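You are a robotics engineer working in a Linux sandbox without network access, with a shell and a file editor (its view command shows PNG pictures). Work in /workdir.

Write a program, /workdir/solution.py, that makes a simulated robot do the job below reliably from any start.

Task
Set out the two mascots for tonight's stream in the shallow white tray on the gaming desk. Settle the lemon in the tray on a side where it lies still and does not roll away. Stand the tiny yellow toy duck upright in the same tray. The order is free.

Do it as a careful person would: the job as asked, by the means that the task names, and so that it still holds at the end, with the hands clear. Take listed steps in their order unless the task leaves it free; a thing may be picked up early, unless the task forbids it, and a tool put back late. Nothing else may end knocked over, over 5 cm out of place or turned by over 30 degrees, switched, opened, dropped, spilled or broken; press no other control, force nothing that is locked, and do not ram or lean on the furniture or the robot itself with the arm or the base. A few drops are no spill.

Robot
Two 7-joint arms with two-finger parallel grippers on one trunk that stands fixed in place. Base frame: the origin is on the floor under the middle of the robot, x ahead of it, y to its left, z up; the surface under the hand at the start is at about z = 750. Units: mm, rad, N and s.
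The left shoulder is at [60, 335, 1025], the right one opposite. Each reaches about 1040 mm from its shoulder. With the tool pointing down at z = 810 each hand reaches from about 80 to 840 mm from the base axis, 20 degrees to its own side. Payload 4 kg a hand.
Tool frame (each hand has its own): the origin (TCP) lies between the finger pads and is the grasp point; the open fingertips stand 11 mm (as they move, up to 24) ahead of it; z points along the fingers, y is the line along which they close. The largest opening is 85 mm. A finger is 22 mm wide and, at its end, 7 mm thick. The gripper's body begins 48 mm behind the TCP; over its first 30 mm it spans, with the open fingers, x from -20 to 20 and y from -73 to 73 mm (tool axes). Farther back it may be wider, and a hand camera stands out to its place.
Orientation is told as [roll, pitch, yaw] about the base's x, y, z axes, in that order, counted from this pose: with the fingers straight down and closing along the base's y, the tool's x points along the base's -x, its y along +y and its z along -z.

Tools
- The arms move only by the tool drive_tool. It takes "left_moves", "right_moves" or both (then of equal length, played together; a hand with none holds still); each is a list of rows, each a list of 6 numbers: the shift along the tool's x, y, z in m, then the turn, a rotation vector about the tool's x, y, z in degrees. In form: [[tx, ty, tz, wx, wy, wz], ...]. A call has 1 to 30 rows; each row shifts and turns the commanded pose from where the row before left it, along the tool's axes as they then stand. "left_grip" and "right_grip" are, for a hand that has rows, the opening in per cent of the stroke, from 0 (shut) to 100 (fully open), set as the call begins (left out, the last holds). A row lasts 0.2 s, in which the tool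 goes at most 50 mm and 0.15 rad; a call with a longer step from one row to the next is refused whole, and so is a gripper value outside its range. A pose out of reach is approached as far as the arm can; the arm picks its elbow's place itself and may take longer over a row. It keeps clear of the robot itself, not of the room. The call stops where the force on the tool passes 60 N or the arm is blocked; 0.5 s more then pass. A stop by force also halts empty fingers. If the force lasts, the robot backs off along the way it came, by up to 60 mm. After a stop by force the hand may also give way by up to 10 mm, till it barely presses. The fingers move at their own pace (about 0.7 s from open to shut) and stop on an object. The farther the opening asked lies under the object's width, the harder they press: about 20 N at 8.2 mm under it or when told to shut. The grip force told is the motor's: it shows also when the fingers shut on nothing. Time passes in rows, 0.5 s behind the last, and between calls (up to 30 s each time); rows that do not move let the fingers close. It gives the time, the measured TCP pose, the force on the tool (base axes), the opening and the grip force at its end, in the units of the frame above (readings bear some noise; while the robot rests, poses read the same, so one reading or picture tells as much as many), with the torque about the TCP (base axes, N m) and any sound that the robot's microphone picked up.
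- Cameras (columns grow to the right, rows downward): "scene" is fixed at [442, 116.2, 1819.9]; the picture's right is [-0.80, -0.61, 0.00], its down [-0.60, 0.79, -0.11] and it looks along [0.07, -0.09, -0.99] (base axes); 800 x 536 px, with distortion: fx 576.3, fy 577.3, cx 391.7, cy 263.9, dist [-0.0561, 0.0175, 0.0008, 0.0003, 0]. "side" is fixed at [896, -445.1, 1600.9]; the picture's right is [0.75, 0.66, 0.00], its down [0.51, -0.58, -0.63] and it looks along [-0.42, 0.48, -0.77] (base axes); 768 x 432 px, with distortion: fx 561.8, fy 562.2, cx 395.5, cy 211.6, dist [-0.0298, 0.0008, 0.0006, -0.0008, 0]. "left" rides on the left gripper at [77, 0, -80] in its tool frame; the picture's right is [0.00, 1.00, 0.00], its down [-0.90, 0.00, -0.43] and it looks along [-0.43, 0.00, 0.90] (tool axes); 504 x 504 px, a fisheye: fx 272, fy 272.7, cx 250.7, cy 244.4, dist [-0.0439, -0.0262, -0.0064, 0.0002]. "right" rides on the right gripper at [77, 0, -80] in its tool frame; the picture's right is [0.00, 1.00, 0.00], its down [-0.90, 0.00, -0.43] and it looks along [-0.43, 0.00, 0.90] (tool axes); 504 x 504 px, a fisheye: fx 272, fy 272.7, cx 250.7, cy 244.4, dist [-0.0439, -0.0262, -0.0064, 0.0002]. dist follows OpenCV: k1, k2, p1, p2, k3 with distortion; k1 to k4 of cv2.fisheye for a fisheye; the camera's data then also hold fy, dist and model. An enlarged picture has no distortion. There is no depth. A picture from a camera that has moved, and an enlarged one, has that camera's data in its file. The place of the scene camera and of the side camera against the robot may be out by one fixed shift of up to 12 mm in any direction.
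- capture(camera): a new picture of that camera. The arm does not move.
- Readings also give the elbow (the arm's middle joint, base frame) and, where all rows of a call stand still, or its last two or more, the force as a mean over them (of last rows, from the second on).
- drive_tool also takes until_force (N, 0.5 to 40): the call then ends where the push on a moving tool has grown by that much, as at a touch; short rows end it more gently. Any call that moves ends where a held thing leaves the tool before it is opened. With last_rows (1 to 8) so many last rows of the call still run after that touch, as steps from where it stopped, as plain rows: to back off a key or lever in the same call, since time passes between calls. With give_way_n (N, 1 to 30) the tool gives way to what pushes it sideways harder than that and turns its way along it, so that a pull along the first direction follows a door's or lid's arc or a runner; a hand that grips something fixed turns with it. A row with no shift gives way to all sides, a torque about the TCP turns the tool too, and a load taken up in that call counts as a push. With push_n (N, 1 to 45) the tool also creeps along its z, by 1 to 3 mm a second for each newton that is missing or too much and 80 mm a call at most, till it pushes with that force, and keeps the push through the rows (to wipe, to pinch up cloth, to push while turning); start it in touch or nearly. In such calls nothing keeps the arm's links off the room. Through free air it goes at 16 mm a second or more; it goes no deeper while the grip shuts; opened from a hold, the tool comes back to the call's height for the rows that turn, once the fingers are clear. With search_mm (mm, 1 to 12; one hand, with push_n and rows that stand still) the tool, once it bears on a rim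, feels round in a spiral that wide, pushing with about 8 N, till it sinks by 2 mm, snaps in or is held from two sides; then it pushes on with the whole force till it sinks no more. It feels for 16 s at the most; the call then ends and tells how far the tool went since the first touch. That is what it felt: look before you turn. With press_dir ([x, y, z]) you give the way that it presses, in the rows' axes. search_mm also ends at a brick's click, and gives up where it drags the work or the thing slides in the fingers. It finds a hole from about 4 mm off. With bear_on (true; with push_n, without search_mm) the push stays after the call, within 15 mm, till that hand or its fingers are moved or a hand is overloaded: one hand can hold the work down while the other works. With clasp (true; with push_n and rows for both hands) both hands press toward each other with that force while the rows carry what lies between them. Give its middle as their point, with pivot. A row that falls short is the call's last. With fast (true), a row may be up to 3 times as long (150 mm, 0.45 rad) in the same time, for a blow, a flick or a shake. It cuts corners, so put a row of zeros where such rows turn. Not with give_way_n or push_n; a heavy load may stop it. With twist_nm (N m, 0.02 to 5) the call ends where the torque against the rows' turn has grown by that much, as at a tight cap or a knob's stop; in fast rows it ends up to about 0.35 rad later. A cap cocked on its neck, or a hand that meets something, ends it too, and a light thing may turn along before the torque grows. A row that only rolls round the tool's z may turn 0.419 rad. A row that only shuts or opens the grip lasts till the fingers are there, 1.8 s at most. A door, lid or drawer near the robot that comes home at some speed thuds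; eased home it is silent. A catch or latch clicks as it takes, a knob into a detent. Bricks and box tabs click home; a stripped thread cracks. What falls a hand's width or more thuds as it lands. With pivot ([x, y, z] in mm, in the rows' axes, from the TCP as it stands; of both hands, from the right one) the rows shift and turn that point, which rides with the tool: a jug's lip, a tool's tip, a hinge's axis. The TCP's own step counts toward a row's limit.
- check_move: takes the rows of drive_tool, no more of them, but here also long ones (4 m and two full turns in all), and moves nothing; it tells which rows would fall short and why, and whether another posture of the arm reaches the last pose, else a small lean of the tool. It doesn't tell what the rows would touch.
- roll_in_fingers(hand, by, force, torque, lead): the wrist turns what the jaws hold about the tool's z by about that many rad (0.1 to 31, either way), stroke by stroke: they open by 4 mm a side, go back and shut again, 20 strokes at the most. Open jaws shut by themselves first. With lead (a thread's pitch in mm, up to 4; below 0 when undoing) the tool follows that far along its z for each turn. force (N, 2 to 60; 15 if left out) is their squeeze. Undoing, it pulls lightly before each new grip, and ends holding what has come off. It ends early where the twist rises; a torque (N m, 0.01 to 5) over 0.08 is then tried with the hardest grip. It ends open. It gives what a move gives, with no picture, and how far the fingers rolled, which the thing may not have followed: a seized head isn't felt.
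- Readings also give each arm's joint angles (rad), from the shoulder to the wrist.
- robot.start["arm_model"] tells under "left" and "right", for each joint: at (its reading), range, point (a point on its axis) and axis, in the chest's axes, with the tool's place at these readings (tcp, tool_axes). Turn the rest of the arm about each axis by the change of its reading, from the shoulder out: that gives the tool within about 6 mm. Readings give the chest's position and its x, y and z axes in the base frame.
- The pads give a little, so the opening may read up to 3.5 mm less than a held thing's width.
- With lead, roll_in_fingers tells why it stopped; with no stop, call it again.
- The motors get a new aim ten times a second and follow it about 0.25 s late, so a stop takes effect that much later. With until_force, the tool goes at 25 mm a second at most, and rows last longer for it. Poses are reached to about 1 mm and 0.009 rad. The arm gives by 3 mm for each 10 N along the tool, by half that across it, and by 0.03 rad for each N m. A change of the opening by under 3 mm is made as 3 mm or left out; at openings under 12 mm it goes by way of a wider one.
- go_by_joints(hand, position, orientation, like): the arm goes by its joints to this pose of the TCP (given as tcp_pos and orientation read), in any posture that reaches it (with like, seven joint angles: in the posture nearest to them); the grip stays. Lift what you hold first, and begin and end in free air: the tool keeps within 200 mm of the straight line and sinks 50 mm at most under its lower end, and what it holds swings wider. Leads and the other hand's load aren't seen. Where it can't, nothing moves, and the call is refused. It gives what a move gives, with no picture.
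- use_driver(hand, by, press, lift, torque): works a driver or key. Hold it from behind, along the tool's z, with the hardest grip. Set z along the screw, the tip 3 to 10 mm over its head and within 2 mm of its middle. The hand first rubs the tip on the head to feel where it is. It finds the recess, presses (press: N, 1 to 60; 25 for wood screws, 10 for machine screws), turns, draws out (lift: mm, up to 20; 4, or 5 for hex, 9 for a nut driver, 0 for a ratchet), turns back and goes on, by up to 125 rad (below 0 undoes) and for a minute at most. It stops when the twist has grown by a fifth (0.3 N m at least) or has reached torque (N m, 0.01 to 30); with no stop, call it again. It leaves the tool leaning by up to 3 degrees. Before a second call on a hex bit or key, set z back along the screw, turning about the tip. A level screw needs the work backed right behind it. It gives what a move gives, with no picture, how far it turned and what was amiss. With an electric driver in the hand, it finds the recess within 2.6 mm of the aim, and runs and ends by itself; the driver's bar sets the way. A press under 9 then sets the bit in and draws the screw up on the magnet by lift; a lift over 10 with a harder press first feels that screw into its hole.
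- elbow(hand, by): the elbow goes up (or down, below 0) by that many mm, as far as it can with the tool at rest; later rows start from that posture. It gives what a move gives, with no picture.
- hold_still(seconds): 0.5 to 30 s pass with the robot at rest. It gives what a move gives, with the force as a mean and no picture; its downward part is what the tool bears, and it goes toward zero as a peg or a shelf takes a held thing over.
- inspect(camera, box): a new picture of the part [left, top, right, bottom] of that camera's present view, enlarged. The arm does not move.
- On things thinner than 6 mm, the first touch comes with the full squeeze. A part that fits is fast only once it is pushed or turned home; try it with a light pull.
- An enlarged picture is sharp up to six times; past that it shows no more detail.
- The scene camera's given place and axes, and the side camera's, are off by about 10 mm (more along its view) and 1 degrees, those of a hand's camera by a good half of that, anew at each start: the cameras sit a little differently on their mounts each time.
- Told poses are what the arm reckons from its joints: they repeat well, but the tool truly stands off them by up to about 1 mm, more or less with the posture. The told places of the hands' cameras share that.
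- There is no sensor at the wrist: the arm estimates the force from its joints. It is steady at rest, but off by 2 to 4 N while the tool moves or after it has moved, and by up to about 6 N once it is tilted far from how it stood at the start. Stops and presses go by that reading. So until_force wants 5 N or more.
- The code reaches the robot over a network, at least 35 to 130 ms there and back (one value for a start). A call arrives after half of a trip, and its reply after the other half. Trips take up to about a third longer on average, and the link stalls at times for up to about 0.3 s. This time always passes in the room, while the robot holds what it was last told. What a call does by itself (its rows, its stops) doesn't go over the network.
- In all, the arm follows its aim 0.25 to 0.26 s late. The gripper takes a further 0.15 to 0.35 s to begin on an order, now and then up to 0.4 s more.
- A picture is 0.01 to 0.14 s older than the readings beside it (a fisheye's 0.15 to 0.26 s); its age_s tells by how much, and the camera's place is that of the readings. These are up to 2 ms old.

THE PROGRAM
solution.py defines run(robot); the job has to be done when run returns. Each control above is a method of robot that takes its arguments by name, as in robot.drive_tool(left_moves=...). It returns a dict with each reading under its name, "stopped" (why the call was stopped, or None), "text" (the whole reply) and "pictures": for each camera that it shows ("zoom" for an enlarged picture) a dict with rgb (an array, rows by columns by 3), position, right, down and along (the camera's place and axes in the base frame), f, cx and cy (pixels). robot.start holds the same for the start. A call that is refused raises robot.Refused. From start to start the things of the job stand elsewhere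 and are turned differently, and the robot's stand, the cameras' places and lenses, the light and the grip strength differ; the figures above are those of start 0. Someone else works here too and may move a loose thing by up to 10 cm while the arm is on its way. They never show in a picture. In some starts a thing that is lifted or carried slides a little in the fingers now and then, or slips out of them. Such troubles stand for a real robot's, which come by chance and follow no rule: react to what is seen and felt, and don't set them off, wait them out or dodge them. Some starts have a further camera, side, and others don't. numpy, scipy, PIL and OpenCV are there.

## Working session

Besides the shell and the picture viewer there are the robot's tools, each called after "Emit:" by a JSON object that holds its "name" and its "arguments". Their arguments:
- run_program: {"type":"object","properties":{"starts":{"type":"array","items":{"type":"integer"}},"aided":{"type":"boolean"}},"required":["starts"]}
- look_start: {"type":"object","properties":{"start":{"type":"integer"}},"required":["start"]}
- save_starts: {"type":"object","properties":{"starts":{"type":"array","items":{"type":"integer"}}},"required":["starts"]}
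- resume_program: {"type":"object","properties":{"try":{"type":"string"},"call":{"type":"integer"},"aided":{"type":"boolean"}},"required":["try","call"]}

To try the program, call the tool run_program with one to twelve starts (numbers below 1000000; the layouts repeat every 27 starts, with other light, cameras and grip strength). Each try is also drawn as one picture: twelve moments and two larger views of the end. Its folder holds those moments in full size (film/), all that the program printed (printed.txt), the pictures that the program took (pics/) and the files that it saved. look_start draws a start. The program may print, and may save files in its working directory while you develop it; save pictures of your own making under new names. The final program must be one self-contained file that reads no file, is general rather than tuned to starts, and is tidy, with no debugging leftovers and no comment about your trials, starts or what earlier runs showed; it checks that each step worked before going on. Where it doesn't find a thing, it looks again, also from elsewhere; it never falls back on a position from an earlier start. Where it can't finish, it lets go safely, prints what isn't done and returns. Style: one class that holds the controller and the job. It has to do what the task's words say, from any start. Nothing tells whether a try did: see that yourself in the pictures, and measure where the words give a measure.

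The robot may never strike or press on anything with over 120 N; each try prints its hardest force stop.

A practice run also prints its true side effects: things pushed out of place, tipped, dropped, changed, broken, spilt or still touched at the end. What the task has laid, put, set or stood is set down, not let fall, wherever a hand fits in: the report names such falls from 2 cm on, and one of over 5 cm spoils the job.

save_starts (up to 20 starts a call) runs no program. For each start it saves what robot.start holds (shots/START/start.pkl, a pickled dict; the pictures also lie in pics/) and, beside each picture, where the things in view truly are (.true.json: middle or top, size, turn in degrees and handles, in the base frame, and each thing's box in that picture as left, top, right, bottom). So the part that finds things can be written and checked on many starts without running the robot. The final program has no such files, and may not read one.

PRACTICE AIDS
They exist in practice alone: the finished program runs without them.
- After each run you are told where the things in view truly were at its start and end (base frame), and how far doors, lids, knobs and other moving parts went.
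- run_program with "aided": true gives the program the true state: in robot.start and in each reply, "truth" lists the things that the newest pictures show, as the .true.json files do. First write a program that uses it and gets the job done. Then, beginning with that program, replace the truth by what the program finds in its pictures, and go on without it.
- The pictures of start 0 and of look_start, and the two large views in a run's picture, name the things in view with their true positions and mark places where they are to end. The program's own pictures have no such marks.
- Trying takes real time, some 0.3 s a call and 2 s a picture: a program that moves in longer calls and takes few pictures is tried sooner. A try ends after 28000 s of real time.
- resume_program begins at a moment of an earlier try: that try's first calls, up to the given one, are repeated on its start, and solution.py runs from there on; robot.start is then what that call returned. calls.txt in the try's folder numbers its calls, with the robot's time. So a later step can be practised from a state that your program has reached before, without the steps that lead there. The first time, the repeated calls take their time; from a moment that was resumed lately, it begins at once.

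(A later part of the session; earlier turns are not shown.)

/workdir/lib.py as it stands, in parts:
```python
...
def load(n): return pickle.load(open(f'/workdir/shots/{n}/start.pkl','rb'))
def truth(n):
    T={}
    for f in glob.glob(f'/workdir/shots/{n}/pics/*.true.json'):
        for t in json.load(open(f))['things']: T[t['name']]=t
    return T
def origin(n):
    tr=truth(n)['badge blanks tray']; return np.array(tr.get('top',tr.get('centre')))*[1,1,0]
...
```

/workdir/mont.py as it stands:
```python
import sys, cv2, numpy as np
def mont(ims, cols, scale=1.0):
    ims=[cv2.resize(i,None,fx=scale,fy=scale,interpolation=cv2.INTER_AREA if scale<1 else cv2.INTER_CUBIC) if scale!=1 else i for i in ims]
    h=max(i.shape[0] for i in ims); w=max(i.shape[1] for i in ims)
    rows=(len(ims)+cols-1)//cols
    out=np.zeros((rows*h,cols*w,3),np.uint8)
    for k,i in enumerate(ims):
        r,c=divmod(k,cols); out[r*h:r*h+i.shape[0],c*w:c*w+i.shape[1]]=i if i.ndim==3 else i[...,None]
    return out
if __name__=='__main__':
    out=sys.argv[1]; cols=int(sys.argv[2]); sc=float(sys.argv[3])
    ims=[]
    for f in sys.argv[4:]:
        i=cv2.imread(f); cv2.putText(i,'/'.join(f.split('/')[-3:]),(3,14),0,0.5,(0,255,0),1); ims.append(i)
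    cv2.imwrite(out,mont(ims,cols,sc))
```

```bash
cd /workdir; mkdir -p parts; cat > parts/a_head.py <<'E'
"""Stand the toy duck and lay the lemon in the white tray (mm, degrees, base frame)."""
import itertools

import cv2
import numpy as np
from scipy.ndimage import map_coordinates
from scipy.optimize import least_squares
from scipy.spatial.transform import Rotation

UP = np.array([0.0, 0.0, 1.0])
DESK = 750.0
FLOOR, RIM = DESK + 3, DESK + 12
TRAY_HALF = np.array([80.0, 55.0])
STROKE = 85.0
SWIVELS = {"left": (20, 30, 10, 40), "right": (-20, -32, -8)}


def unit(v):
    return v / np.linalg.norm(v, axis=-1, keepdims=True)


def turn(axis, degrees):
    return Rotation.from_rotvec(np.radians(degrees) * unit(np.asarray(axis, float))).as_matrix()


def level(heading):
    """The level unit vector with this heading."""
    return turn(UP, heading)[:, 0]


def heading_of(v):
    return np.degrees(np.arctan2(v[1], v[0]))


def angle_between(a, b):
    return np.degrees(Rotation.from_matrix(a.T @ b).magnitude())


def aim(heading, slant=0.0, camera_over=False):
    """Tool axes for fingers that slant from straight down toward a heading."""
    axes = turn(UP, heading) @ turn((0, 1, 0), -slant) @ np.diag([-1.0, 1.0, -1.0])
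    return axes @ turn(UP, 180) if camera_over else axes


def tip_reach(width):
    """How far the fingertips stand ahead of the TCP at this opening."""
    return np.sqrt(57.5 ** 2 - (width / 2 - 5.5) ** 2) - 33


def camera_axes(picture):
    return np.array([picture["right"], picture["down"], picture["along"]], float)


def project(picture, points):
    """Pixels at which a picture shows points of the room."""
    x, y, z = np.moveaxis((points - picture["position"]) @ camera_axes(picture).T, -1, 0)
    k = picture.get("dist")
    if picture.get("model") == "fisheye":
        radius = np.hypot(x, y) + 1e-9
        angle = np.arctan2(radius, z)
        scale = angle * np.polyval([k[3], k[2], k[1], k[0], 1], np.minimum(angle, 1.2) ** 2) / radius
        x, y = x * scale, y * scale
    else:
        x, y = x / np.maximum(z, 1.0), y / np.maximum(z, 1.0)
        if k is not None:
            r2 = np.minimum(x * x + y * y, 1.5)
            scale = np.polyval([k[4], k[1], k[0], 1], r2)
            x, y = (x * scale + 2 * k[2] * x * y + k[3] * (r2 + 2 * x * x),
                    y * scale + 2 * k[3] * x * y + k[2] * (r2 + 2 * y * y))
    return np.stack([x * picture["f"] + picture["cx"],
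                     y * picture.get("fy", picture["f"]) + picture["cy"]], -1)


def rays(picture, pixels):
    """Unit vectors along which a picture's pixels look."""
    def along(plane):
        radius = np.linalg.norm(plane, axis=-1, keepdims=True) + 1e-9
        depth = radius / np.tan(radius) if picture.get("model") == "fisheye" else np.ones_like(radius)
        return unit(np.concatenate([plane, depth], -1)) @ camera_axes(picture)

    pixels = np.asarray(pixels, float)
    plane = (pixels - (picture["cx"], picture["cy"])) / picture["f"]
    for _ in range(8 if picture.get("dist") is not None or "fy" in picture else 0):
        plane += (pixels - project(picture, picture["position"] + 1000 * along(plane))) / picture["f"]
    return along(plane)


def sample(picture, points):
    """The picture's colours at a grid of points of the room."""
    pixels = project(picture, points).astype(np.float32)
    return cv2.remap(picture["rgb"], pixels[..., 0], pixels[..., 1], cv2.INTER_LINEAR)

E
cat > parts/c_motion.py <<'E'

class MascotSetter:
    """Finds the tray, the duck and the lemon in the pictures and sets the two out."""

    def __init__(self, robot):
        self.robot = robot
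        self.state = dict(robot.start)
        self.cameras = [c for c in ("left", "right", "scene", "side") if c in robot.start["pictures"]]
        self.camera_shift = {}

    # ---- arms

    def call(self, control, **arguments):
        reply = getattr(self.robot, control)(**arguments)
        self.state.update(reply)
        return reply

    def pose(self, hand):
        turned = Rotation.from_euler("xyz", self.state[hand + "_orientation"]).as_matrix()
        return np.array(self.state[hand + "_tcp_pos"], float), turned @ aim(0)

    def width(self, hand):
        return self.state[hand + "_width"]

    def is_at(self, hand, place, axes):
        now, now_axes = self.pose(hand)
        return np.linalg.norm(now - place) < 4 and angle_between(now_axes, axes) < 2

    def chain(self, hand, angles):
        """The tool's pose and each joint's point and axis at these joint angles."""
        start = self.robot.start
        model = start["arm_model"][hand]
        axes, shift = np.array(start["chest axes"]).T, np.array(start["chest position"])
        steps = Rotation.from_rotvec(unit(np.array(model["axis"])) * (angles - model["at"])[:, None])
        points, hinges = [], []
        for point, hinge, step in zip(model["point"], model["axis"], steps.as_matrix()):
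            points.append(axes @ point + shift)
            hinges.append(axes @ hinge)
            axes = axes @ step
            shift = points[-1] - axes @ point
        return (axes @ model["tcp"] + shift, axes @ np.array(model["tool_axes"]).T,
                np.array(points), np.array(hinges))

    def posture(self, hand, place, axes):
        """Joint angles clear of their limits that reach a pose with the elbow up and out, or None."""
        model = self.robot.start["arm_model"][hand]
        low, high = np.array(model["range"]).T
        tcp, tool, points, _ = self.chain(hand, np.array(model["at"]))
        reach = place + axes @ tool.T @ (points[5] - tcp) - points[1]
        for swivel in SWIVELS[hand]:
            normal = turn(reach, -swivel) @ unit(np.cross(UP, reach))
            angles = np.array(model["at"], float)
            for _ in range(40):
                tcp, tool, points, hinges = self.chain(hand, angles)
                error = np.r_[(place - tcp) / 300, Rotation.from_matrix(axes @ tool.T).as_rotvec(),
                              normal @ (points[1] - points[3]) / 300]
                if np.abs(error).max() < 2e-3:
                    break
                elbow = np.cross(hinges, points[3] - points) @ normal * (np.arange(7) < 3)
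                slopes = np.vstack([np.cross(hinges, tcp - points).T / 300, hinges.T, elbow / 300])
                step = slopes.T @ np.linalg.solve(slopes @ slopes.T + 1e-4 * np.eye(7), error)
                angles += step * min(1, 0.4 / np.abs(step).max())
            else:
                continue
            for joint in (1, 5):
                if angles[joint] < 0:
                    angles[joint] *= -1
                    angles[[joint - 1, joint + 1]] += np.pi
            angles = (angles + np.pi) % (2 * np.pi) - np.pi
            if np.all(np.minimum(angles - low, high - angles) > 0.09):
                return angles
        return None

    def swing(self, hand, place, axes):
        """Go through free air by the joints; tells whether the hand arrived."""
        angles = self.posture(hand, place, axes)
        if angles is None:
            return False
        try:
            self.call("go_by_joints", hand=hand, position=[float(v) for v in place], like=angles.tolist(),
                      orientation=Rotation.from_matrix(axes @ aim(0)).as_euler("xyz").tolist())
        except self.robot.Refused:
            return False
        return self.is_at(hand, place, axes)

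    def move(self, hand, place, axes=None, step=30.0, touch=None, opening=None):
        """Go along a straight line, ending at a touch if asked; tells whether the hand arrived."""
        start, start_axes = self.pose(hand)
        axes = start_axes if axes is None else axes
        spin = Rotation.from_matrix(start_axes.T @ axes).as_rotvec()
        count = int(np.ceil(max(np.linalg.norm(place - start) / step, np.linalg.norm(spin) / 0.12, 1)))
        rows = []
        for i in range(count):
            now = start_axes @ Rotation.from_rotvec(spin * i / count).as_matrix()
            rows.append((np.r_[now.T @ (place - start) / 1000, np.degrees(spin)] / count).tolist())
        options = {} if touch is None else {"until_force": touch}
        if opening is not None:
            options[hand + "_grip"] = min(100.0, 100 * opening / STROKE)
        for first in range(0, count, 30):
            if self.call("drive_tool", **{hand + "_moves": rows[first:first + 30]}, **options)["stopped"]:
                return False
        return self.is_at(hand, place, axes)

    def grip(self, hand, opening):
        self.call("drive_tool", **{hand + "_moves": [[0] * 6], hand + "_grip": min(100.0, 100 * opening / STROKE)})

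    # ---- cameras

    def corrected(self, camera, picture):
        picture = dict(picture, position=np.array(picture["position"], float))
        if camera in self.camera_shift:
            picture["position"] += self.pose(camera)[1] @ self.camera_shift[camera]
        return picture

    def look(self, camera):
        return self.corrected(camera, self.call("capture", camera=camera)["pictures"][camera])

    def enlarge(self, camera, picture, point, radius):
        """An enlarged picture of a ball round a point that the picture shows, or None."""
        view = unit(point - picture["position"])
        across = unit(np.cross(view, picture["down"]))
        pixels = project(picture, point + radius * np.array([turn(view, a) @ across for a in range(0, 360, 45)]))
        size = picture["rgb"].shape[1::-1]
        box = np.r_[np.clip(pixels.min(0), 0, size), np.clip(pixels.max(0), 0, size)].round().astype(int)
        if min(box[2:] - box[:2]) < 12:
            return None
        try:
            return self.corrected(camera, self.call("inspect", camera=camera, box=box.tolist())["pictures"]["zoom"])
        except self.robot.Refused:
            return None

E
cat > parts/p1.py <<'E'

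import pickle, builtins
np.set_printoptions(precision=2,suppress=True,linewidth=200)
F=open('log.txt','w')
def print(*a): builtins.print(*a,file=F,flush=True)
class P(MascotSetter):
    def call(s,control,**a):
        t0=s.state['time_s']
        r=super().call(control,**a)
        for t in r.get('truth') or []: s.T[t['name']]=t
        if control not in('capture','inspect'):
            h=a.get('hand') or ('left' if 'left_moves' in a else 'right')
            print(control,h,'dt',round(r['time_s']-t0,1),np.array(r[h+'_tcp_pos']),'q',np.array(r[h+'_joint angles']),np.array(a.get('like',[])),np.array(a.get('position',[])),'F',r[h+'_contact_force'],r[h+'_width'],r['stopped'])
        return r
    def snap(s,cam,X,half,tag):
        p=s.look(cam); z=s.enlarge(cam,p,np.array(X,float),half)
        s.log.append(dict(tag=tag,cam=cam,wide=p,pic=z,T=dict(s.T),pose={h:s.pose(h) for h in('left','right')},w={h:s.width(h) for h in('left','right')}))
def run(robot):
    b=P(robot); b.T={t['name']:t for t in robot.start['truth']}; b.log=[]
    b.swing('right',np.array([430,-430,1020.]),aim(-45))
    b.swing('left',np.array([400,-130,960.]),aim(0)); b.look('left'); b.look('scene')
    tr=b.T['badge blanks tray']; O=np.array(tr.get('top',tr.get('centre')))*[1,1,0]
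    b.snap('left',O+[0,0,756],110,'tray')
    def cal(h,az):
        R=aim(az); d=R@np.array([-77,0,100.]); tip=O+[0,0,753]-d*(815-753)/-d[2]
        print(b.swing(h,tip-20*R[:,2]+[0,0,40],R),b.move(h,tip-20*R[:,2],R,opening=50)); b.grip(h,50); b.snap(h,tip,48,'cal')
    cal('left',0)
    b.move('left',b.pose('left')[0]+[0,0,80])
    R=aim(-45,55,True); print('up',b.swing('left',O+[-20,20,860],R))
    b.grip('left',30)
    b.move('left',O+[-20,20,800],R,touch=8); b.move('left',O+[-20,20,768],R,step=1,touch=6)
    for c in('side','scene'): b.snap(c,b.pose('left')[0]-60*R[:,2],140,'hand')
    b.move('left',O+[-20,20,860],R)
    R=aim(-30,35); print('place',b.swing('left',O+[-45,0,850],R))
    b.move('left',O+[-45,0,795],R,touch=8); b.move('left',O+[-45,0,768],R,step=1,touch=6)
    b.snap('side',b.pose('left')[0]-60*R[:,2],140,'hand')
    b.move('left',O+[-45,0,900],R)
    b.swing('left',O+[130,270,1030],aim(0))
    cal('right',-90)
    b.move('right',b.pose('right')[0]+[0,0,80])
    for c in ('scene','side'): b.snap(c,b.T['lemon']['centre'],65,'lemon'); b.snap(c,b.T['toy duck']['centre'],30,'duck')
    L=np.array(b.T['lemon']['centre']); az=b.T['lemon']['yaw']
    done=False
    for lean in(0,10,20):
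        out=(L-[60,-335,0])*[1,1,0]
        for a in(az,az+180):
            R=turn(np.cross(UP,out),lean)@aim(a)
            if not done and b.posture('right',L+[0,0,5],R) is not None and b.posture('right',L-130*R[:,2],R) is not None:
                done=True; print('lean',lean,a)
                b.swing('right',L-130*R[:,2]-60*R[:,0],R); b.grip('right',72); b.snap('right',b.T['lemon']['centre'],65,'lemon')
                L=np.array(b.T['lemon']['centre']); b.move('right',L-65*R[:,2],R); b.snap('right',b.T['lemon']['centre'],65,'lemon')
                L=np.array(b.T['lemon']['centre']); b.move('right',L-65*R[:,2],R); b.move('right',L-6*R[:,2],R,touch=8); b.snap('right',L,65,'lemon at'); b.grip('right',0)
                b.move('right',L+[0,0,30],R); b.snap('right',b.pose('right')[0],65,'lemon held')
                for a2 in(0,180):
                    R2=turn(UP,a2-a)@R
                    if b.posture('right',O+[25,0,790],R2) is not None: break
                b.swing('right',O+[25,0,830],R2); b.move('right',O+[25,0,795],R2); b.move('right',O+[25,0,778],R2,step=1.5,touch=6); b.grip('right',72)
                b.move('right',O+[25,0,860],R2); b.snap('right',O+[25,0,781],65,'lemon tray')
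                b.move('right',O+[25,0,900]-77*R2[:,0],R2); b.snap('right',O+[25,0,781],65,'lemon tray')
    b.swing('right',np.array([430,-430,1020.]),aim(-45))
    for c in ('scene','side'): b.snap(c,b.T['lemon']['centre'],65,'lemon tray')
    pickle.dump(b.log,open('log.pkl','wb'))
E
cat parts/a_head.py parts/c_motion.py parts/p1.py > solution.py; python -c "
from lib import *
for n in range(27):
    T=truth(n);O=origin(n);l=T.get('lemon')
    if l: c=np.array(l['centre']); print(n,c[:2],(c-O)[:2],l['yaw'],int(np.hypot(c[0]-60,c[1]+335)),end=' | ')
"; python - <<'E'
import sys; sys.path.insert(0,'/workdir')
from lib import load
import types,time,os
os.chdir('/tmp')
src=open('/workdir/solution.py').read(); m=types.ModuleType('m'); exec(src,m.__dict__)
import numpy as np
r=types.SimpleNamespace(start=load(0)); b=m.MascotSetter(r)
t=time.time(); print(b.posture('left',np.array([290,-110,775.]),m.aim(-45,55,True)),b.posture('right',np.array([315,-110,785.]),m.aim(180)),b.posture('right',np.array([215,-234,785.]),m.aim(180)),time.time()-t)
for c,p in r.start['pictures'].items():
    p=b.corrected(c,p); u=np.array([[5,5],[100,300],[480,400.]]); print(c,np.abs(m.project(p,p['position']+500*m.rays(p,u))-u).max(1))
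E
```

```text
0 [ 468. -309.] [  78. -199.] -76.0 408 | 1 [ 447. -328.] [  57. -218.] 65.0 387 | 2 [ 405. -450.] [  65. -290.] 145.0 363 | 3 [ 312. -234.] [ -28. -124.] -66.0 271 | 4 [ 351. -408.] [ -39. -198.] 164.0 300 | 5 [ 374. -269.] [  34. -159.] 76.0 320 | 6 [ 333. -362.] [  -7. -202.] 51.0 274 | 7 [ 279. -280.] [ -61. -170.] 25.0 225 | 8 [ 285. -349.] [  -5. -189.] -177.0 225 | 9 [ 361. -388.] [  21. -178.] 121.0 305 | 10 [ 307. -302.] [ -33. -192.] 7.0 249 | 11 [ 330. -289.] [ -60. -179.] -28.0 273 | 12 [ 440. -341.] [  50. -181.] 26.0 380 | 13 [ 287. -309.] [ -53. -149.] -109.0 228 | 14 [ 409. -341.] [  69. -181.] 86.0 349 | 15 [ 440. -338.] [  50. -178.] 152.0 380 | 16 [ 376. -359.] [ -14. -149.] 172.0 316 | 17 [ 315. -258.] [ -75. -148.] 101.0 266 | 18 [ 399. -431.] [  59. -221.] 162.0 352 | 19 [ 291. -378.] [ -49. -218.] 6.0 234 | 20 [ 316. -380.] [ -24. -220.] -179.0 259 | 21 [ 364. -311.] [  24. -151.] -3.0 304 | 22 [ 425. -439.] [  85. -279.] -90.0 379 | 23 [ 276. -259.] [ -64. -149.] -11.0 228 | 24 [ 441. -499.] [  51. -289.] -93.0 414 | 25 [ 356. -294.] [  16. -184.] -72.0 298 | 26 [ 327. -371.] [ -63. -161.] 112.0 269 | [ 0.96  1.12 -0.55  2.42  2.53  1.48 -2.87] [ 0.28  0.63 -0.59  2.19  0.73  0.52 -1.44] None 0.01676011085510254
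scene [0. 0. 0.]
right [0.   0.   0.05]
left [0.   0.   0.05]
side [0. 0. 0.]
```

Emit:
{"name": "run_program", "arguments": {"starts": [8,4,5], "aided": true}}

```text
start 8: the program ran to its end; ended at 104 s after 72 calls; force stops 0; side effects: none; picture: runs/007_start8/film.png
truly, at the start (base frame, mm): lemon middle [285.0, -349.0, 778.0], turned -177.0 degrees; badge blanks tray top [290.0, -160.0, 753.0], turned -90.0 degrees; toy duck middle [681.0, 261.0, 862.0], turned 172.0 degrees; headphone level knob middle [544.0, 151.0, 808.0], turned to 40.0 degrees (shut 0.0, open 270.0); monitor mono key middle [485.0, 144.0, 790.0], slid to -0.0 (shut 0.0, open 3.0); monitor volume knob middle [504.0, 212.0, 803.0], turned to 90.0 degrees (shut 0.0, open 270.0); stream pad desk key middle [350.0, 98.0, 772.0], slid to -0.0 (shut 0.0, open 3.0); stream pad booth key middle [348.0, 71.0, 772.0], slid to -0.0 (shut 0.0, open 3.0); stream pad intro key middle [352.0, 124.0, 772.0], slid to -0.0 (shut 0.0, open 3.0); stream pad break key middle [346.0, 45.0, 772.0], slid to -0.0 (shut 0.0, open 3.0); midi keyboard c sharp three key middle [483.0, -381.0, 783.0], turned to -0.0 degrees (shut 0.0, open 4.0); midi keyboard c three key middle [462.0, -370.0, 777.0], turned to -0.0 degrees (shut 0.0, open 4.0); stream pad live key middle [354.0, 150.0, 772.0], slid to -0.0 (shut 0.0, open 3.0); stream pad end key middle [344.0, 18.0, 772.0], slid to -0.0 (shut 0.0, open 3.0); stream pad cam one key middle [324.0, 99.0, 772.0], slid to -0.0 (shut 0.0, open 3.0); midi keyboard d sharp three key middle [483.0, -400.0, 783.0], turned to -0.0 degrees (shut 0.0, open 4.0)
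truly, at the end (base frame, mm): lemon middle [315.0, -157.0, 781.0], turned 5.0 degrees; badge blanks tray top [290.0, -160.0, 753.0], turned -90.0 degrees; toy duck middle [681.0, 261.0, 862.0], turned 172.0 degrees; midi keyboard f sharp three key middle [483.0, -439.0, 783.0], turned to -0.0 degrees (shut 0.0, open 4.0); midi keyboard d sharp three key middle [483.0, -400.0, 783.0], turned to -0.0 degrees (shut 0.0, open 4.0); midi keyboard g sharp three key middle [483.0, -459.0, 783.0], turned to -0.0 degrees (shut 0.0, open 4.0); midi keyboard f three key middle [462.0, -428.0, 777.0], turned to -0.0 degrees (shut 0.0, open 4.0); midi keyboard g three key middle [457.0, -449.0, 777.0], turned to -0.0 degrees (shut 0.0, open 4.0); midi keyboard e three key middle [462.0, -411.0, 777.0], turned to -0.0 degrees (shut 0.0, open 4.0); midi keyboard d three key middle [457.0, -390.0, 777.0], turned to -0.0 degrees (shut 0.0, open 4.0); midi keyboard a three key middle [457.0, -469.0, 777.0], turned to -0.0 degrees (shut 0.0, open 4.0); midi keyboard c sharp three key middle [483.0, -381.0, 783.0], turned to -0.0 degrees (shut 0.0, open 4.0); midi keyboard a sharp three key middle [483.0, -479.0, 783.0], turned to -0.0 degrees (shut 0.0, open 4.0); monitor mono key middle [485.0, 144.0, 790.0], slid to -0.0 (shut 0.0, open 3.0); midi keyboard c three key middle [462.0, -370.0, 777.0], turned to -0.0 degrees (shut 0.0, open 4.0); midi keyboard b three key middle [462.0, -490.0, 777.0], turned to -0.0 degrees (shut 0.0, open 4.0)
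truly, parts that move: headphone level knob turns from 0 (shut) to 270 (open) degrees: 40 at the start, 40 to 40 on the way, 40 at the end; monitor mono key slides from 0 (shut) to 3 (open) mm: -0 at the start, -0 to -0 on the way, -0 at the end; monitor volume knob turns from 0 (shut) to 270 (open) degrees: 90 at the start, 90 to 90 on the way, 90 at the end; stream pad desk key slides from 0 (shut) to 3 (open) mm: -0 at the start, -0 to -0 on the way, -0 at the end; stream pad booth key slides from 0 (shut) to 3 (open) mm: -0 at the start, -0 to -0 on the way, -0 at the end; stream pad intro key slides from 0 (shut) to 3 (open) mm: -0 at the start, -0 to -0 on the way, -0 at the end; stream pad break key slides from 0 (shut) to 3 (open) mm: -0 at the start, -0 to -0 on the way, -0 at the end; midi keyboard c sharp three key turns from 0 (shut) to 4 (open) degrees: -0 at the start, -0 to -0 on the way, -0 at the end

start 4: the program ran to its end; ended at 106 s after 72 calls; force stops 0; side effects: none; picture: runs/007_start4/film.png
truly, at the start (base frame, mm): lemon middle [351.0, -408.0, 778.0], turned 164.0 degrees; badge blanks tray top [390.0, -210.0, 753.0], turned -90.0 degrees; toy duck middle [751.0, 251.0, 862.0], turned -3.0 degrees; desk microphone middle [478.0, 305.0, 947.0], turned -28.0 degrees; smoked glass jar middle [408.0, 180.0, 800.0], turned -90.0 degrees; stream pad live key middle [454.0, 100.0, 772.0], slid to -0.0 (shut 0.0, open 3.0); stream pad intro key middle [452.0, 74.0, 772.0], slid to -0.0 (shut 0.0, open 3.0); stream pad mute key middle [428.0, 102.0, 772.0], slid to -0.0 (shut 0.0, open 3.0); stream pad clip key middle [426.0, 76.0, 772.0], slid to -0.0 (shut 0.0, open 3.0); stream pad desk key middle [450.0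, 48.0, 772.0], slid to -0.0 (shut 0.0, open 3.0); stream pad cam one key middle [424.0, 49.0, 772.0], slid to -0.0 (shut 0.0, open 3.0); stream pad booth key middle [448.0, 21.0, 772.0], slid to -0.0 (shut 0.0, open 3.0); stream pad cam two key middle [422.0, 23.0, 772.0], slid to -0.0 (shut 0.0, open 3.0); badge blanks tray middle [390.0, -210.0, 756.0], turned -90.0 degrees; monitor mono key middle [585.0, 94.0, 790.0], slid to -0.0 (shut 0.0, open 3.0); midi keyboard c three key middle [562.0, -420.0, 777.0], turned to -0.0 degrees (shut 0.0, open 4.0)
truly, at the end (base frame, mm): lemon middle [415.0, -210.0, 781.0], turned 0.0 degrees; badge blanks tray top [390.0, -210.0, 753.0], turned -90.0 degrees; toy duck middle [751.0, 251.0, 862.0], turned -3.0 degrees; monitor mono key middle [585.0, 94.0, 790.0], slid to -0.0 (shut 0.0, open 3.0); headphone level knob middle [644.0, 101.0, 808.0], turned to 40.0 degrees (shut 0.0, open 270.0); monitor volume knob middle [604.0, 162.0, 803.0], turned to 90.0 degrees (shut 0.0, open 270.0); stream pad intro key middle [452.0, 74.0, 772.0], slid to -0.0 (shut 0.0, open 3.0); stream pad desk key middle [450.0, 48.0, 772.0], slid to -0.0 (shut 0.0, open 3.0); stream pad live key middle [454.0, 100.0, 772.0], slid to -0.0 (shut 0.0, open 3.0); stream pad booth key middle [448.0, 21.0, 772.0], slid to -0.0 (shut 0.0, open 3.0); midi keyboard d three key middle [557.0, -441.0, 777.0], turned to -0.0 degrees (shut 0.0, open 4.0); midi keyboard c three key middle [562.0, -420.0, 777.0], turned to -0.0 degrees (shut 0.0, open 4.0); stream pad clip key middle [426.0, 76.0, 772.0], slid to -0.0 (shut 0.0, open 3.0); stream pad cam one key middle [424.0, 49.0, 772.0], slid to -0.0 (shut 0.0, open 3.0); stream pad break key middle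 [446.0, -5.0, 772.0], slid to -0.0 (shut 0.0, open 3.0); midi keyboard e three key middle [562.0, -461.0, 777.0], turned to -0.0 degrees (shut 0.0, open 4.0)
truly, parts that move: stream pad live key slides from 0 (shut) to 3 (open) mm: -0 at the start, -0 to -0 on the way, -0 at the end; stream pad intro key slides from 0 (shut) to 3 (open) mm: -0 at the start, -0 to -0 on the way, -0 at the end; stream pad mute key slides from 0 (shut) to 3 (open) mm: -0 at the start, -0 to -0 on the way, -0 at the end; stream pad clip key slides from 0 (shut) to 3 (open) mm: -0 at the start, -0 to -0 on the way, -0 at the end; stream pad desk key slides from 0 (shut) to 3 (open) mm: -0 at the start, -0 to -0 on the way, -0 at the end; stream pad cam one key slides from 0 (shut) to 3 (open) mm: -0 at the start, -0 to -0 on the way, -0 at the end; stream pad booth key slides from 0 (shut) to 3 (open) mm: -0 at the start, -0 to -0 on the way, -0 at the end; stream pad cam two key slides from 0 (shut) to 3 (open) mm: -0 at the start, -0 to -0 on the way, -0 at the end

start 5: the program ran to its end; ended at 100 s after 71 calls; force stops 0; side effects: none; picture: runs/007_start5/film.png
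truly, at the start (base frame, mm): lemon middle [374.0, -269.0, 778.0], turned 76.0 degrees; badge blanks tray top [340.0, -110.0, 753.0], turned -90.0 degrees; toy duck middle [713.0, 342.0, 862.0], turned -114.0 degrees; monitor volume knob middle [554.0, 262.0, 803.0], turned to 90.0 degrees (shut 0.0, open 270.0); desk microphone middle [428.0, 405.0, 947.0], turned -28.0 degrees; headphone level knob middle [594.0, 201.0, 808.0], turned to 40.0 degrees (shut 0.0, open 270.0); monitor mono key middle [535.0, 194.0, 790.0], slid to -0.0 (shut 0.0, open 3.0); monitor mute key middle [517.0, 322.0, 790.0], slid to -0.0 (shut 0.0, open 3.0); input trim knob middle [576.0, 332.0, 808.0], turned to 130.0 degrees (shut 0.0, open 270.0); monitor controller middle [575.0, 265.0, 781.0], turned -82.0 degrees; stream pad live key middle [404.0, 200.0, 772.0], slid to -0.0 (shut 0.0, open 3.0); stream pad intro key middle [402.0, 174.0, 772.0], slid to -0.0 (shut 0.0, open 3.0); smoked glass jar middle [358.0, 280.0, 800.0], turned -90.0 degrees; interface gain knob middle [680.0, 280.0, 829.0], turned to 0.0 degrees (shut 0.0, open 270.0); stream pad mute key middle [378.0, 202.0, 772.0], slid to -0.0 (shut 0.0, open 3.0); stream pad desk key middle [400.0, 148.0, 772.0], slid to -0.0 (shut 0.0, open 3.0)
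truly, at the end (base frame, mm): lemon middle [366.0, -110.0, 781.0], turned 1.0 degrees; badge blanks tray top [340.0, -110.0, 753.0], turned -90.0 degrees; toy duck middle [713.0, 342.0, 862.0], turned -114.0 degrees; monitor mono key middle [535.0, 194.0, 790.0], slid to -0.0 (shut 0.0, open 3.0); midi keyboard a three key middle [507.0, -419.0, 777.0], turned to -0.0 degrees (shut 0.0, open 4.0); midi keyboard b three key middle [512.0, -440.0, 777.0], turned to -0.0 degrees (shut 0.0, open 4.0); midi keyboard g three key middle [507.0, -399.0, 777.0], turned to -0.0 degrees (shut 0.0, open 4.0); midi keyboard c four key middle [512.0, -457.0, 777.0], turned to -0.0 degrees (shut 0.0, open 4.0); headphone level knob middle [594.0, 201.0, 808.0], turned to 40.0 degrees (shut 0.0, open 270.0); midi keyboard a sharp three key middle [533.0, -429.0, 783.0], turned to -0.0 degrees (shut 0.0, open 4.0); midi keyboard d four key middle [507.0, -478.0, 777.0], turned to -0.0 degrees (shut 0.0, open 4.0); midi keyboard g sharp three key middle [533.0, -409.0, 783.0], turned to -0.0 degrees (shut 0.0, open 4.0); midi keyboard c sharp four key middle [533.0, -468.0, 783.0], turned to -0.0 degrees (shut 0.0, open 4.0); midi keyboard f three key middle [512.0, -378.0, 777.0], turned to -0.0 degrees (shut 0.0, open 4.0); midi keyboard f sharp three key middle [533.0, -390.0, 783.0], turned to -0.0 degrees (shut 0.0, open 4.0); monitor volume knob middle [554.0, 262.0, 803.0], turned to 90.0 degrees (shut 0.0, open 270.0)
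truly, parts that move: monitor volume knob turns from 0 (shut) to 270 (open) degrees: 90 at the start, 90 to 90 on the way, 90 at the end; headphone level knob turns from 0 (shut) to 270 (open) degrees: 40 at the start, 40 to 40 on the way, 40 at the end; monitor mono key slides from 0 (shut) to 3 (open) mm: -0 at the start, -0 to -0 on the way, -0 at the end; monitor mute key slides from 0 (shut) to 3 (open) mm: -0 at the start, -0 to -0 on the way, -0 at the end; input trim knob turns from 0 (shut) to 270 (open) degrees: 130 at the start, 130 to 130 on the way, 130 at the end; stream pad live key slides from 0 (shut) to 3 (open) mm: -0 at the start, -0 to -0 on the way, -0 at the end; stream pad intro key slides from 0 (shut) to 3 (open) mm: -0 at the start, -0 to -0 on the way, -0 at the end; interface gain knob turns from 0 (shut) to 270 (open) degrees: 0 at the start, 0 to 0 on the way, 0 at the end
```

```bash
cd /workdir; cut -c1-215 runs/007_start8/log.txt; cat > t3.py <<'E'
from lib import *
from mont import mont
ims=[];h=[]
for n in (8,4,5):
    for l in pickle.load(open(f'runs/007_start{n}/log.pkl','rb')):
        if l['pic'] is None: continue
        i=l['pic']['rgb'][...,::-1]
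        if l['tag']=='hand': h.append(cv2.resize(i,None,fx=520/i.shape[1],fy=520/i.shape[1],interpolation=cv2.INTER_AREA)[:350]); continue
        i=cv2.resize(i,None,fx=150/i.shape[0],fy=150/i.shape[0],interpolation=cv2.INTER_AREA); w=i.shape[1]; i=i[:,(w-150)//2:(w+150)//2].copy()
        cv2.putText(i,l['cam']+' '+l['tag'],(2,12),0,.4,(0,255,0),1); ims.append(i)
cv2.imwrite('v/a.png',mont(ims,10));cv2.imwrite('v/b.png',mont(h,3))
E
python t3.py
```

```text
go_by_joints right dt 2.2 [ 429.9 -429.6 1020. ] q [-0.98  0.35 -0.96  1.69  0.29  1.26  2.31] [-0.97  0.34 -0.94  1.69  0.29  1.26  2.32] [ 430. -430. 1020.] F [-0.2, 0.1, -2.1] 85.1 None
go_by_joints left dt 2.1 [ 400.  -130.1  959.7] q [ 0.71  0.74 -0.47  1.13  0.32  1.35  2.  ] [ 0.71  0.74 -0.47  1.12  0.32  1.35  2.  ] [ 400. -130.  960.] F [0.8, -0.7, 0.6] 85.1 None
go_by_joints left dt 2.4 [ 242.4 -160.1  875.3] q [ 0.94  0.72 -0.47  1.47  0.36  1.04  1.65] [ 0.92  0.73 -0.5   1.47  0.38  1.04  1.63] [ 242.26 -160.    875.  ] F [1.2, 0.5, -1.0] 85.1 None
drive_tool left dt 1.0 [ 241.7 -159.7  834.1] q [ 0.94  0.78 -0.46  1.52  0.39  0.93  1.62] [] [] F [3.3, -0.2, -0.6] 50.4 None
True True
drive_tool left dt 0.8 [ 241.7 -160.   834.8] q [ 0.94  0.77 -0.46  1.52  0.39  0.93  1.62] [] [] F [3.6, -0.2, -0.6] 50.4 None
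drive_tool left dt 1.5 [ 242.3 -160.4  915. ] q [ 0.92  0.67 -0.51  1.42  0.34  1.13  1.67] [] [] F [1.8, 0.7, -1.5] 50.4 None
go_by_joints left dt 13.6 [ 270.3 -140.4  859.8] q [ 1.09  0.76 -0.5   2.36  2.3   1.13 -2.79] [ 1.09  0.76 -0.5   2.36  2.29  1.14 -2.8 ] [ 270. -140.  860.] F [1.2, 3.4, 0.8] 50.4 None
up True
drive_tool left dt 1.2 [ 269.9 -139.6  859.8] q [ 1.1   0.76 -0.5   2.36  2.29  1.14 -2.79] [] [] F [0.6, 3.0, 0.1] 30.5 None
drive_tool left dt 3.0 [ 269.8 -140.7  800.4] q [ 1.07  0.99 -0.54  2.34  2.39  1.33 -2.85] [] [] F [1.7, 2.5, 0.4] 30.5 None
drive_tool left dt 6.4 [ 269.9 -141.2  775.8] q [ 0.99  1.13 -0.63  2.33  2.44  1.47 -2.79] [] [] F [0.4, 4.4, 1.5] 30.5 stopped in row 29 (left hand): the force on the tool changed by as much as was asked; the comm
drive_tool left dt 1.8 [ 270.4 -139.9  860.2] q [ 0.92  0.86 -0.76  2.36  2.27  1.3  -2.65] [] [] F [1.0, 3.0, -0.9] 30.5 None
go_by_joints left dt 11.1 [ 245.  -160.1  849.9] q [ 1.1   0.69 -0.56  1.98  1.48  0.84  0.94] [ 1.11  0.68 -0.55  1.97  1.47  0.83  0.95] [ 245. -160.  850.] F [0.3, 2.4, -0.4] 30.5 None
place True
drive_tool left dt 2.9 [ 245.1 -159.4  794.8] q [ 1.14  0.81 -0.51  2.    1.65  0.83  0.76] [] [] F [-0.1, 1.1, 1.2] 30.5 None
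drive_tool left dt 4.8 [ 244.1 -158.8  778.9] q [ 1.15  0.85 -0.5   2.    1.7   0.83  0.7 ] [] [] F [-0.6, 2.3, 2.5] 30.5 stopped in row 21 (left hand): the force on the tool changed by as much as was asked; the com
drive_tool left dt 1.8 [ 245.6 -160.3  900.1] q [ 1.06  0.59 -0.62  1.93  1.31  0.87  1.14] [] [] F [-1.0, 1.4, -2.9] 30.5 None
go_by_joints left dt 4.2 [ 420.3  110.1 1030.5] q [-0.02  0.4  -0.81  1.54  0.29  1.33  2.31] [-0.    0.39 -0.79  1.55  0.29  1.32  2.32] [ 420.  110. 1030.] F [1.1, 2.6, -3.1] 30.5 None
go_by_joints right dt 6.6 [ 289.9 -112.9  874.8] q [ 0.09  0.42 -0.85  2.15  0.46  0.76  0.32] [ 0.1   0.42 -0.85  2.15  0.46  0.76  0.32] [ 290.   -112.26  875.  ] F [0.5, -1.4, -0.5] 85.1 None
drive_tool right dt 1.5 [ 289.8 -111.9  834.8] q [ 0.2   0.5  -0.74  2.21  0.58  0.64  0.21] [] [] F [-0.5, 1.0, 0.0] 50.4 None
True True
drive_tool right dt 0.8 [ 289.9 -111.9  835. ] q [ 0.2   0.5  -0.74  2.21  0.58  0.64  0.21] [] [] F [-0.5, 1.0, 0.0] 50.4 None
drive_tool right dt 1.5 [ 289.5 -111.9  915.4] q [ 0.01  0.33 -0.93  2.09  0.35  0.87  0.43] [] [] F [1.1, -1.0, -3.3] 50.4 None
lean 10 -177.0
go_by_joints right dt 5.0 [ 248.2 -353.6  916.6] q [-1.26  0.26 -1.32  2.28  0.27  0.99 -0.2 ] [-1.28  0.29 -1.36  2.28  0.3   1.   -0.24] [ 248.52 -353.6   916.38] F [1.1, 1.0, -2.6] 50.4 None
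drive_tool right dt 1.2 [ 248.3 -353.6  916.6] q [-1.26  0.26 -1.32  2.28  0.27  0.99 -0.2 ] [] [] F [1.2, 1.0, -2.7] 72.5 None
drive_tool right dt 1.6 [ 296.1 -349.6  841.5] q [-0.79  0.53 -0.95  2.28  0.56  0.81 -0.52] [] [] F [-1.8, -0.3, -1.7] 72.5 None
drive_tool right dt 1.1 [ 297.1 -349.4  841.9] q [-0.79  0.53 -0.95  2.28  0.56  0.8  -0.52] [] [] F [-1.9, -0.6, -1.5] 72.5 None
drive_tool right dt 3.0 [ 286.1 -349.2  784.5] q [-0.64  0.65 -0.76  2.37  0.78  0.6  -0.72] [] [] F [-0.6, 0.5, -1.8] 72.5 None
drive_tool right dt 2.0 [ 285.8 -349.2  784.9] q [-0.64  0.65 -0.76  2.37  0.78  0.6  -0.72] [] [] F [-1.2, 0.5, -2.1] 54.0 None
drive_tool right dt 0.8 [ 284.7 -349.2  807.4] q [-0.71  0.59 -0.85  2.35  0.68  0.68 -0.62] [] [] F [1.1, -0.1, -5.0] 54.0 None
go_by_joints right dt 7.0 [ 314.7 -159.8  830.1] q [ 0.11  0.47 -0.79  2.36  1.    0.57  1.41] [ 0.11  0.46 -0.78  2.36  1.    0.56  1.42] [ 315. -160.  830.] F [0.1, -1.4, -3.9] 52.9 None
drive_tool right dt 1.2 [ 315.4 -160.1  795.2] q [ 0.23  0.55 -0.63  2.41  1.27  0.47  1.16] [] [] F [-2.6, 0.0, -2.3] 52.9 None
drive_tool right dt 1.8 [ 314.7 -160.4  790.1] q [ 0.25  0.56 -0.61  2.41  1.31  0.46  1.12] [] [] F [-2.8, 0.7, 0.0] 52.9 stopped in row 6 (right hand): the force on the tool changed by as much as was asked; the co
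drive_tool right dt 1.4 [ 314.6 -160.4  790.1] q [ 0.25  0.56 -0.61  2.41  1.31  0.46  1.12] [] [] F [-2.6, 0.7, -0.7] 72.8 None
drive_tool right dt 1.3 [ 315.5 -159.7  860.3] q [ 0.    0.4  -0.9   2.32  0.82  0.64  1.61] [] [] F [-2.1, 0.2, -2.5] 72.8 None
drive_tool right dt 1.6 [ 391.  -158.9  913. ] q [-0.2   0.42 -1.01  2.06  0.67  0.85  1.95] [] [] F [-0.1, 0.2, -2.3] 72.8 None
go_by_joints right dt 3.0 [ 429.8 -430.2 1020.4] q [-0.97  0.34 -0.94  1.69  0.28  1.26  2.32] [-0.97  0.34 -0.94  1.69  0.29  1.26  2.32] [ 430. -430. 1020.] F [-1.3, 1.3, -2.4] 72.8 None
```

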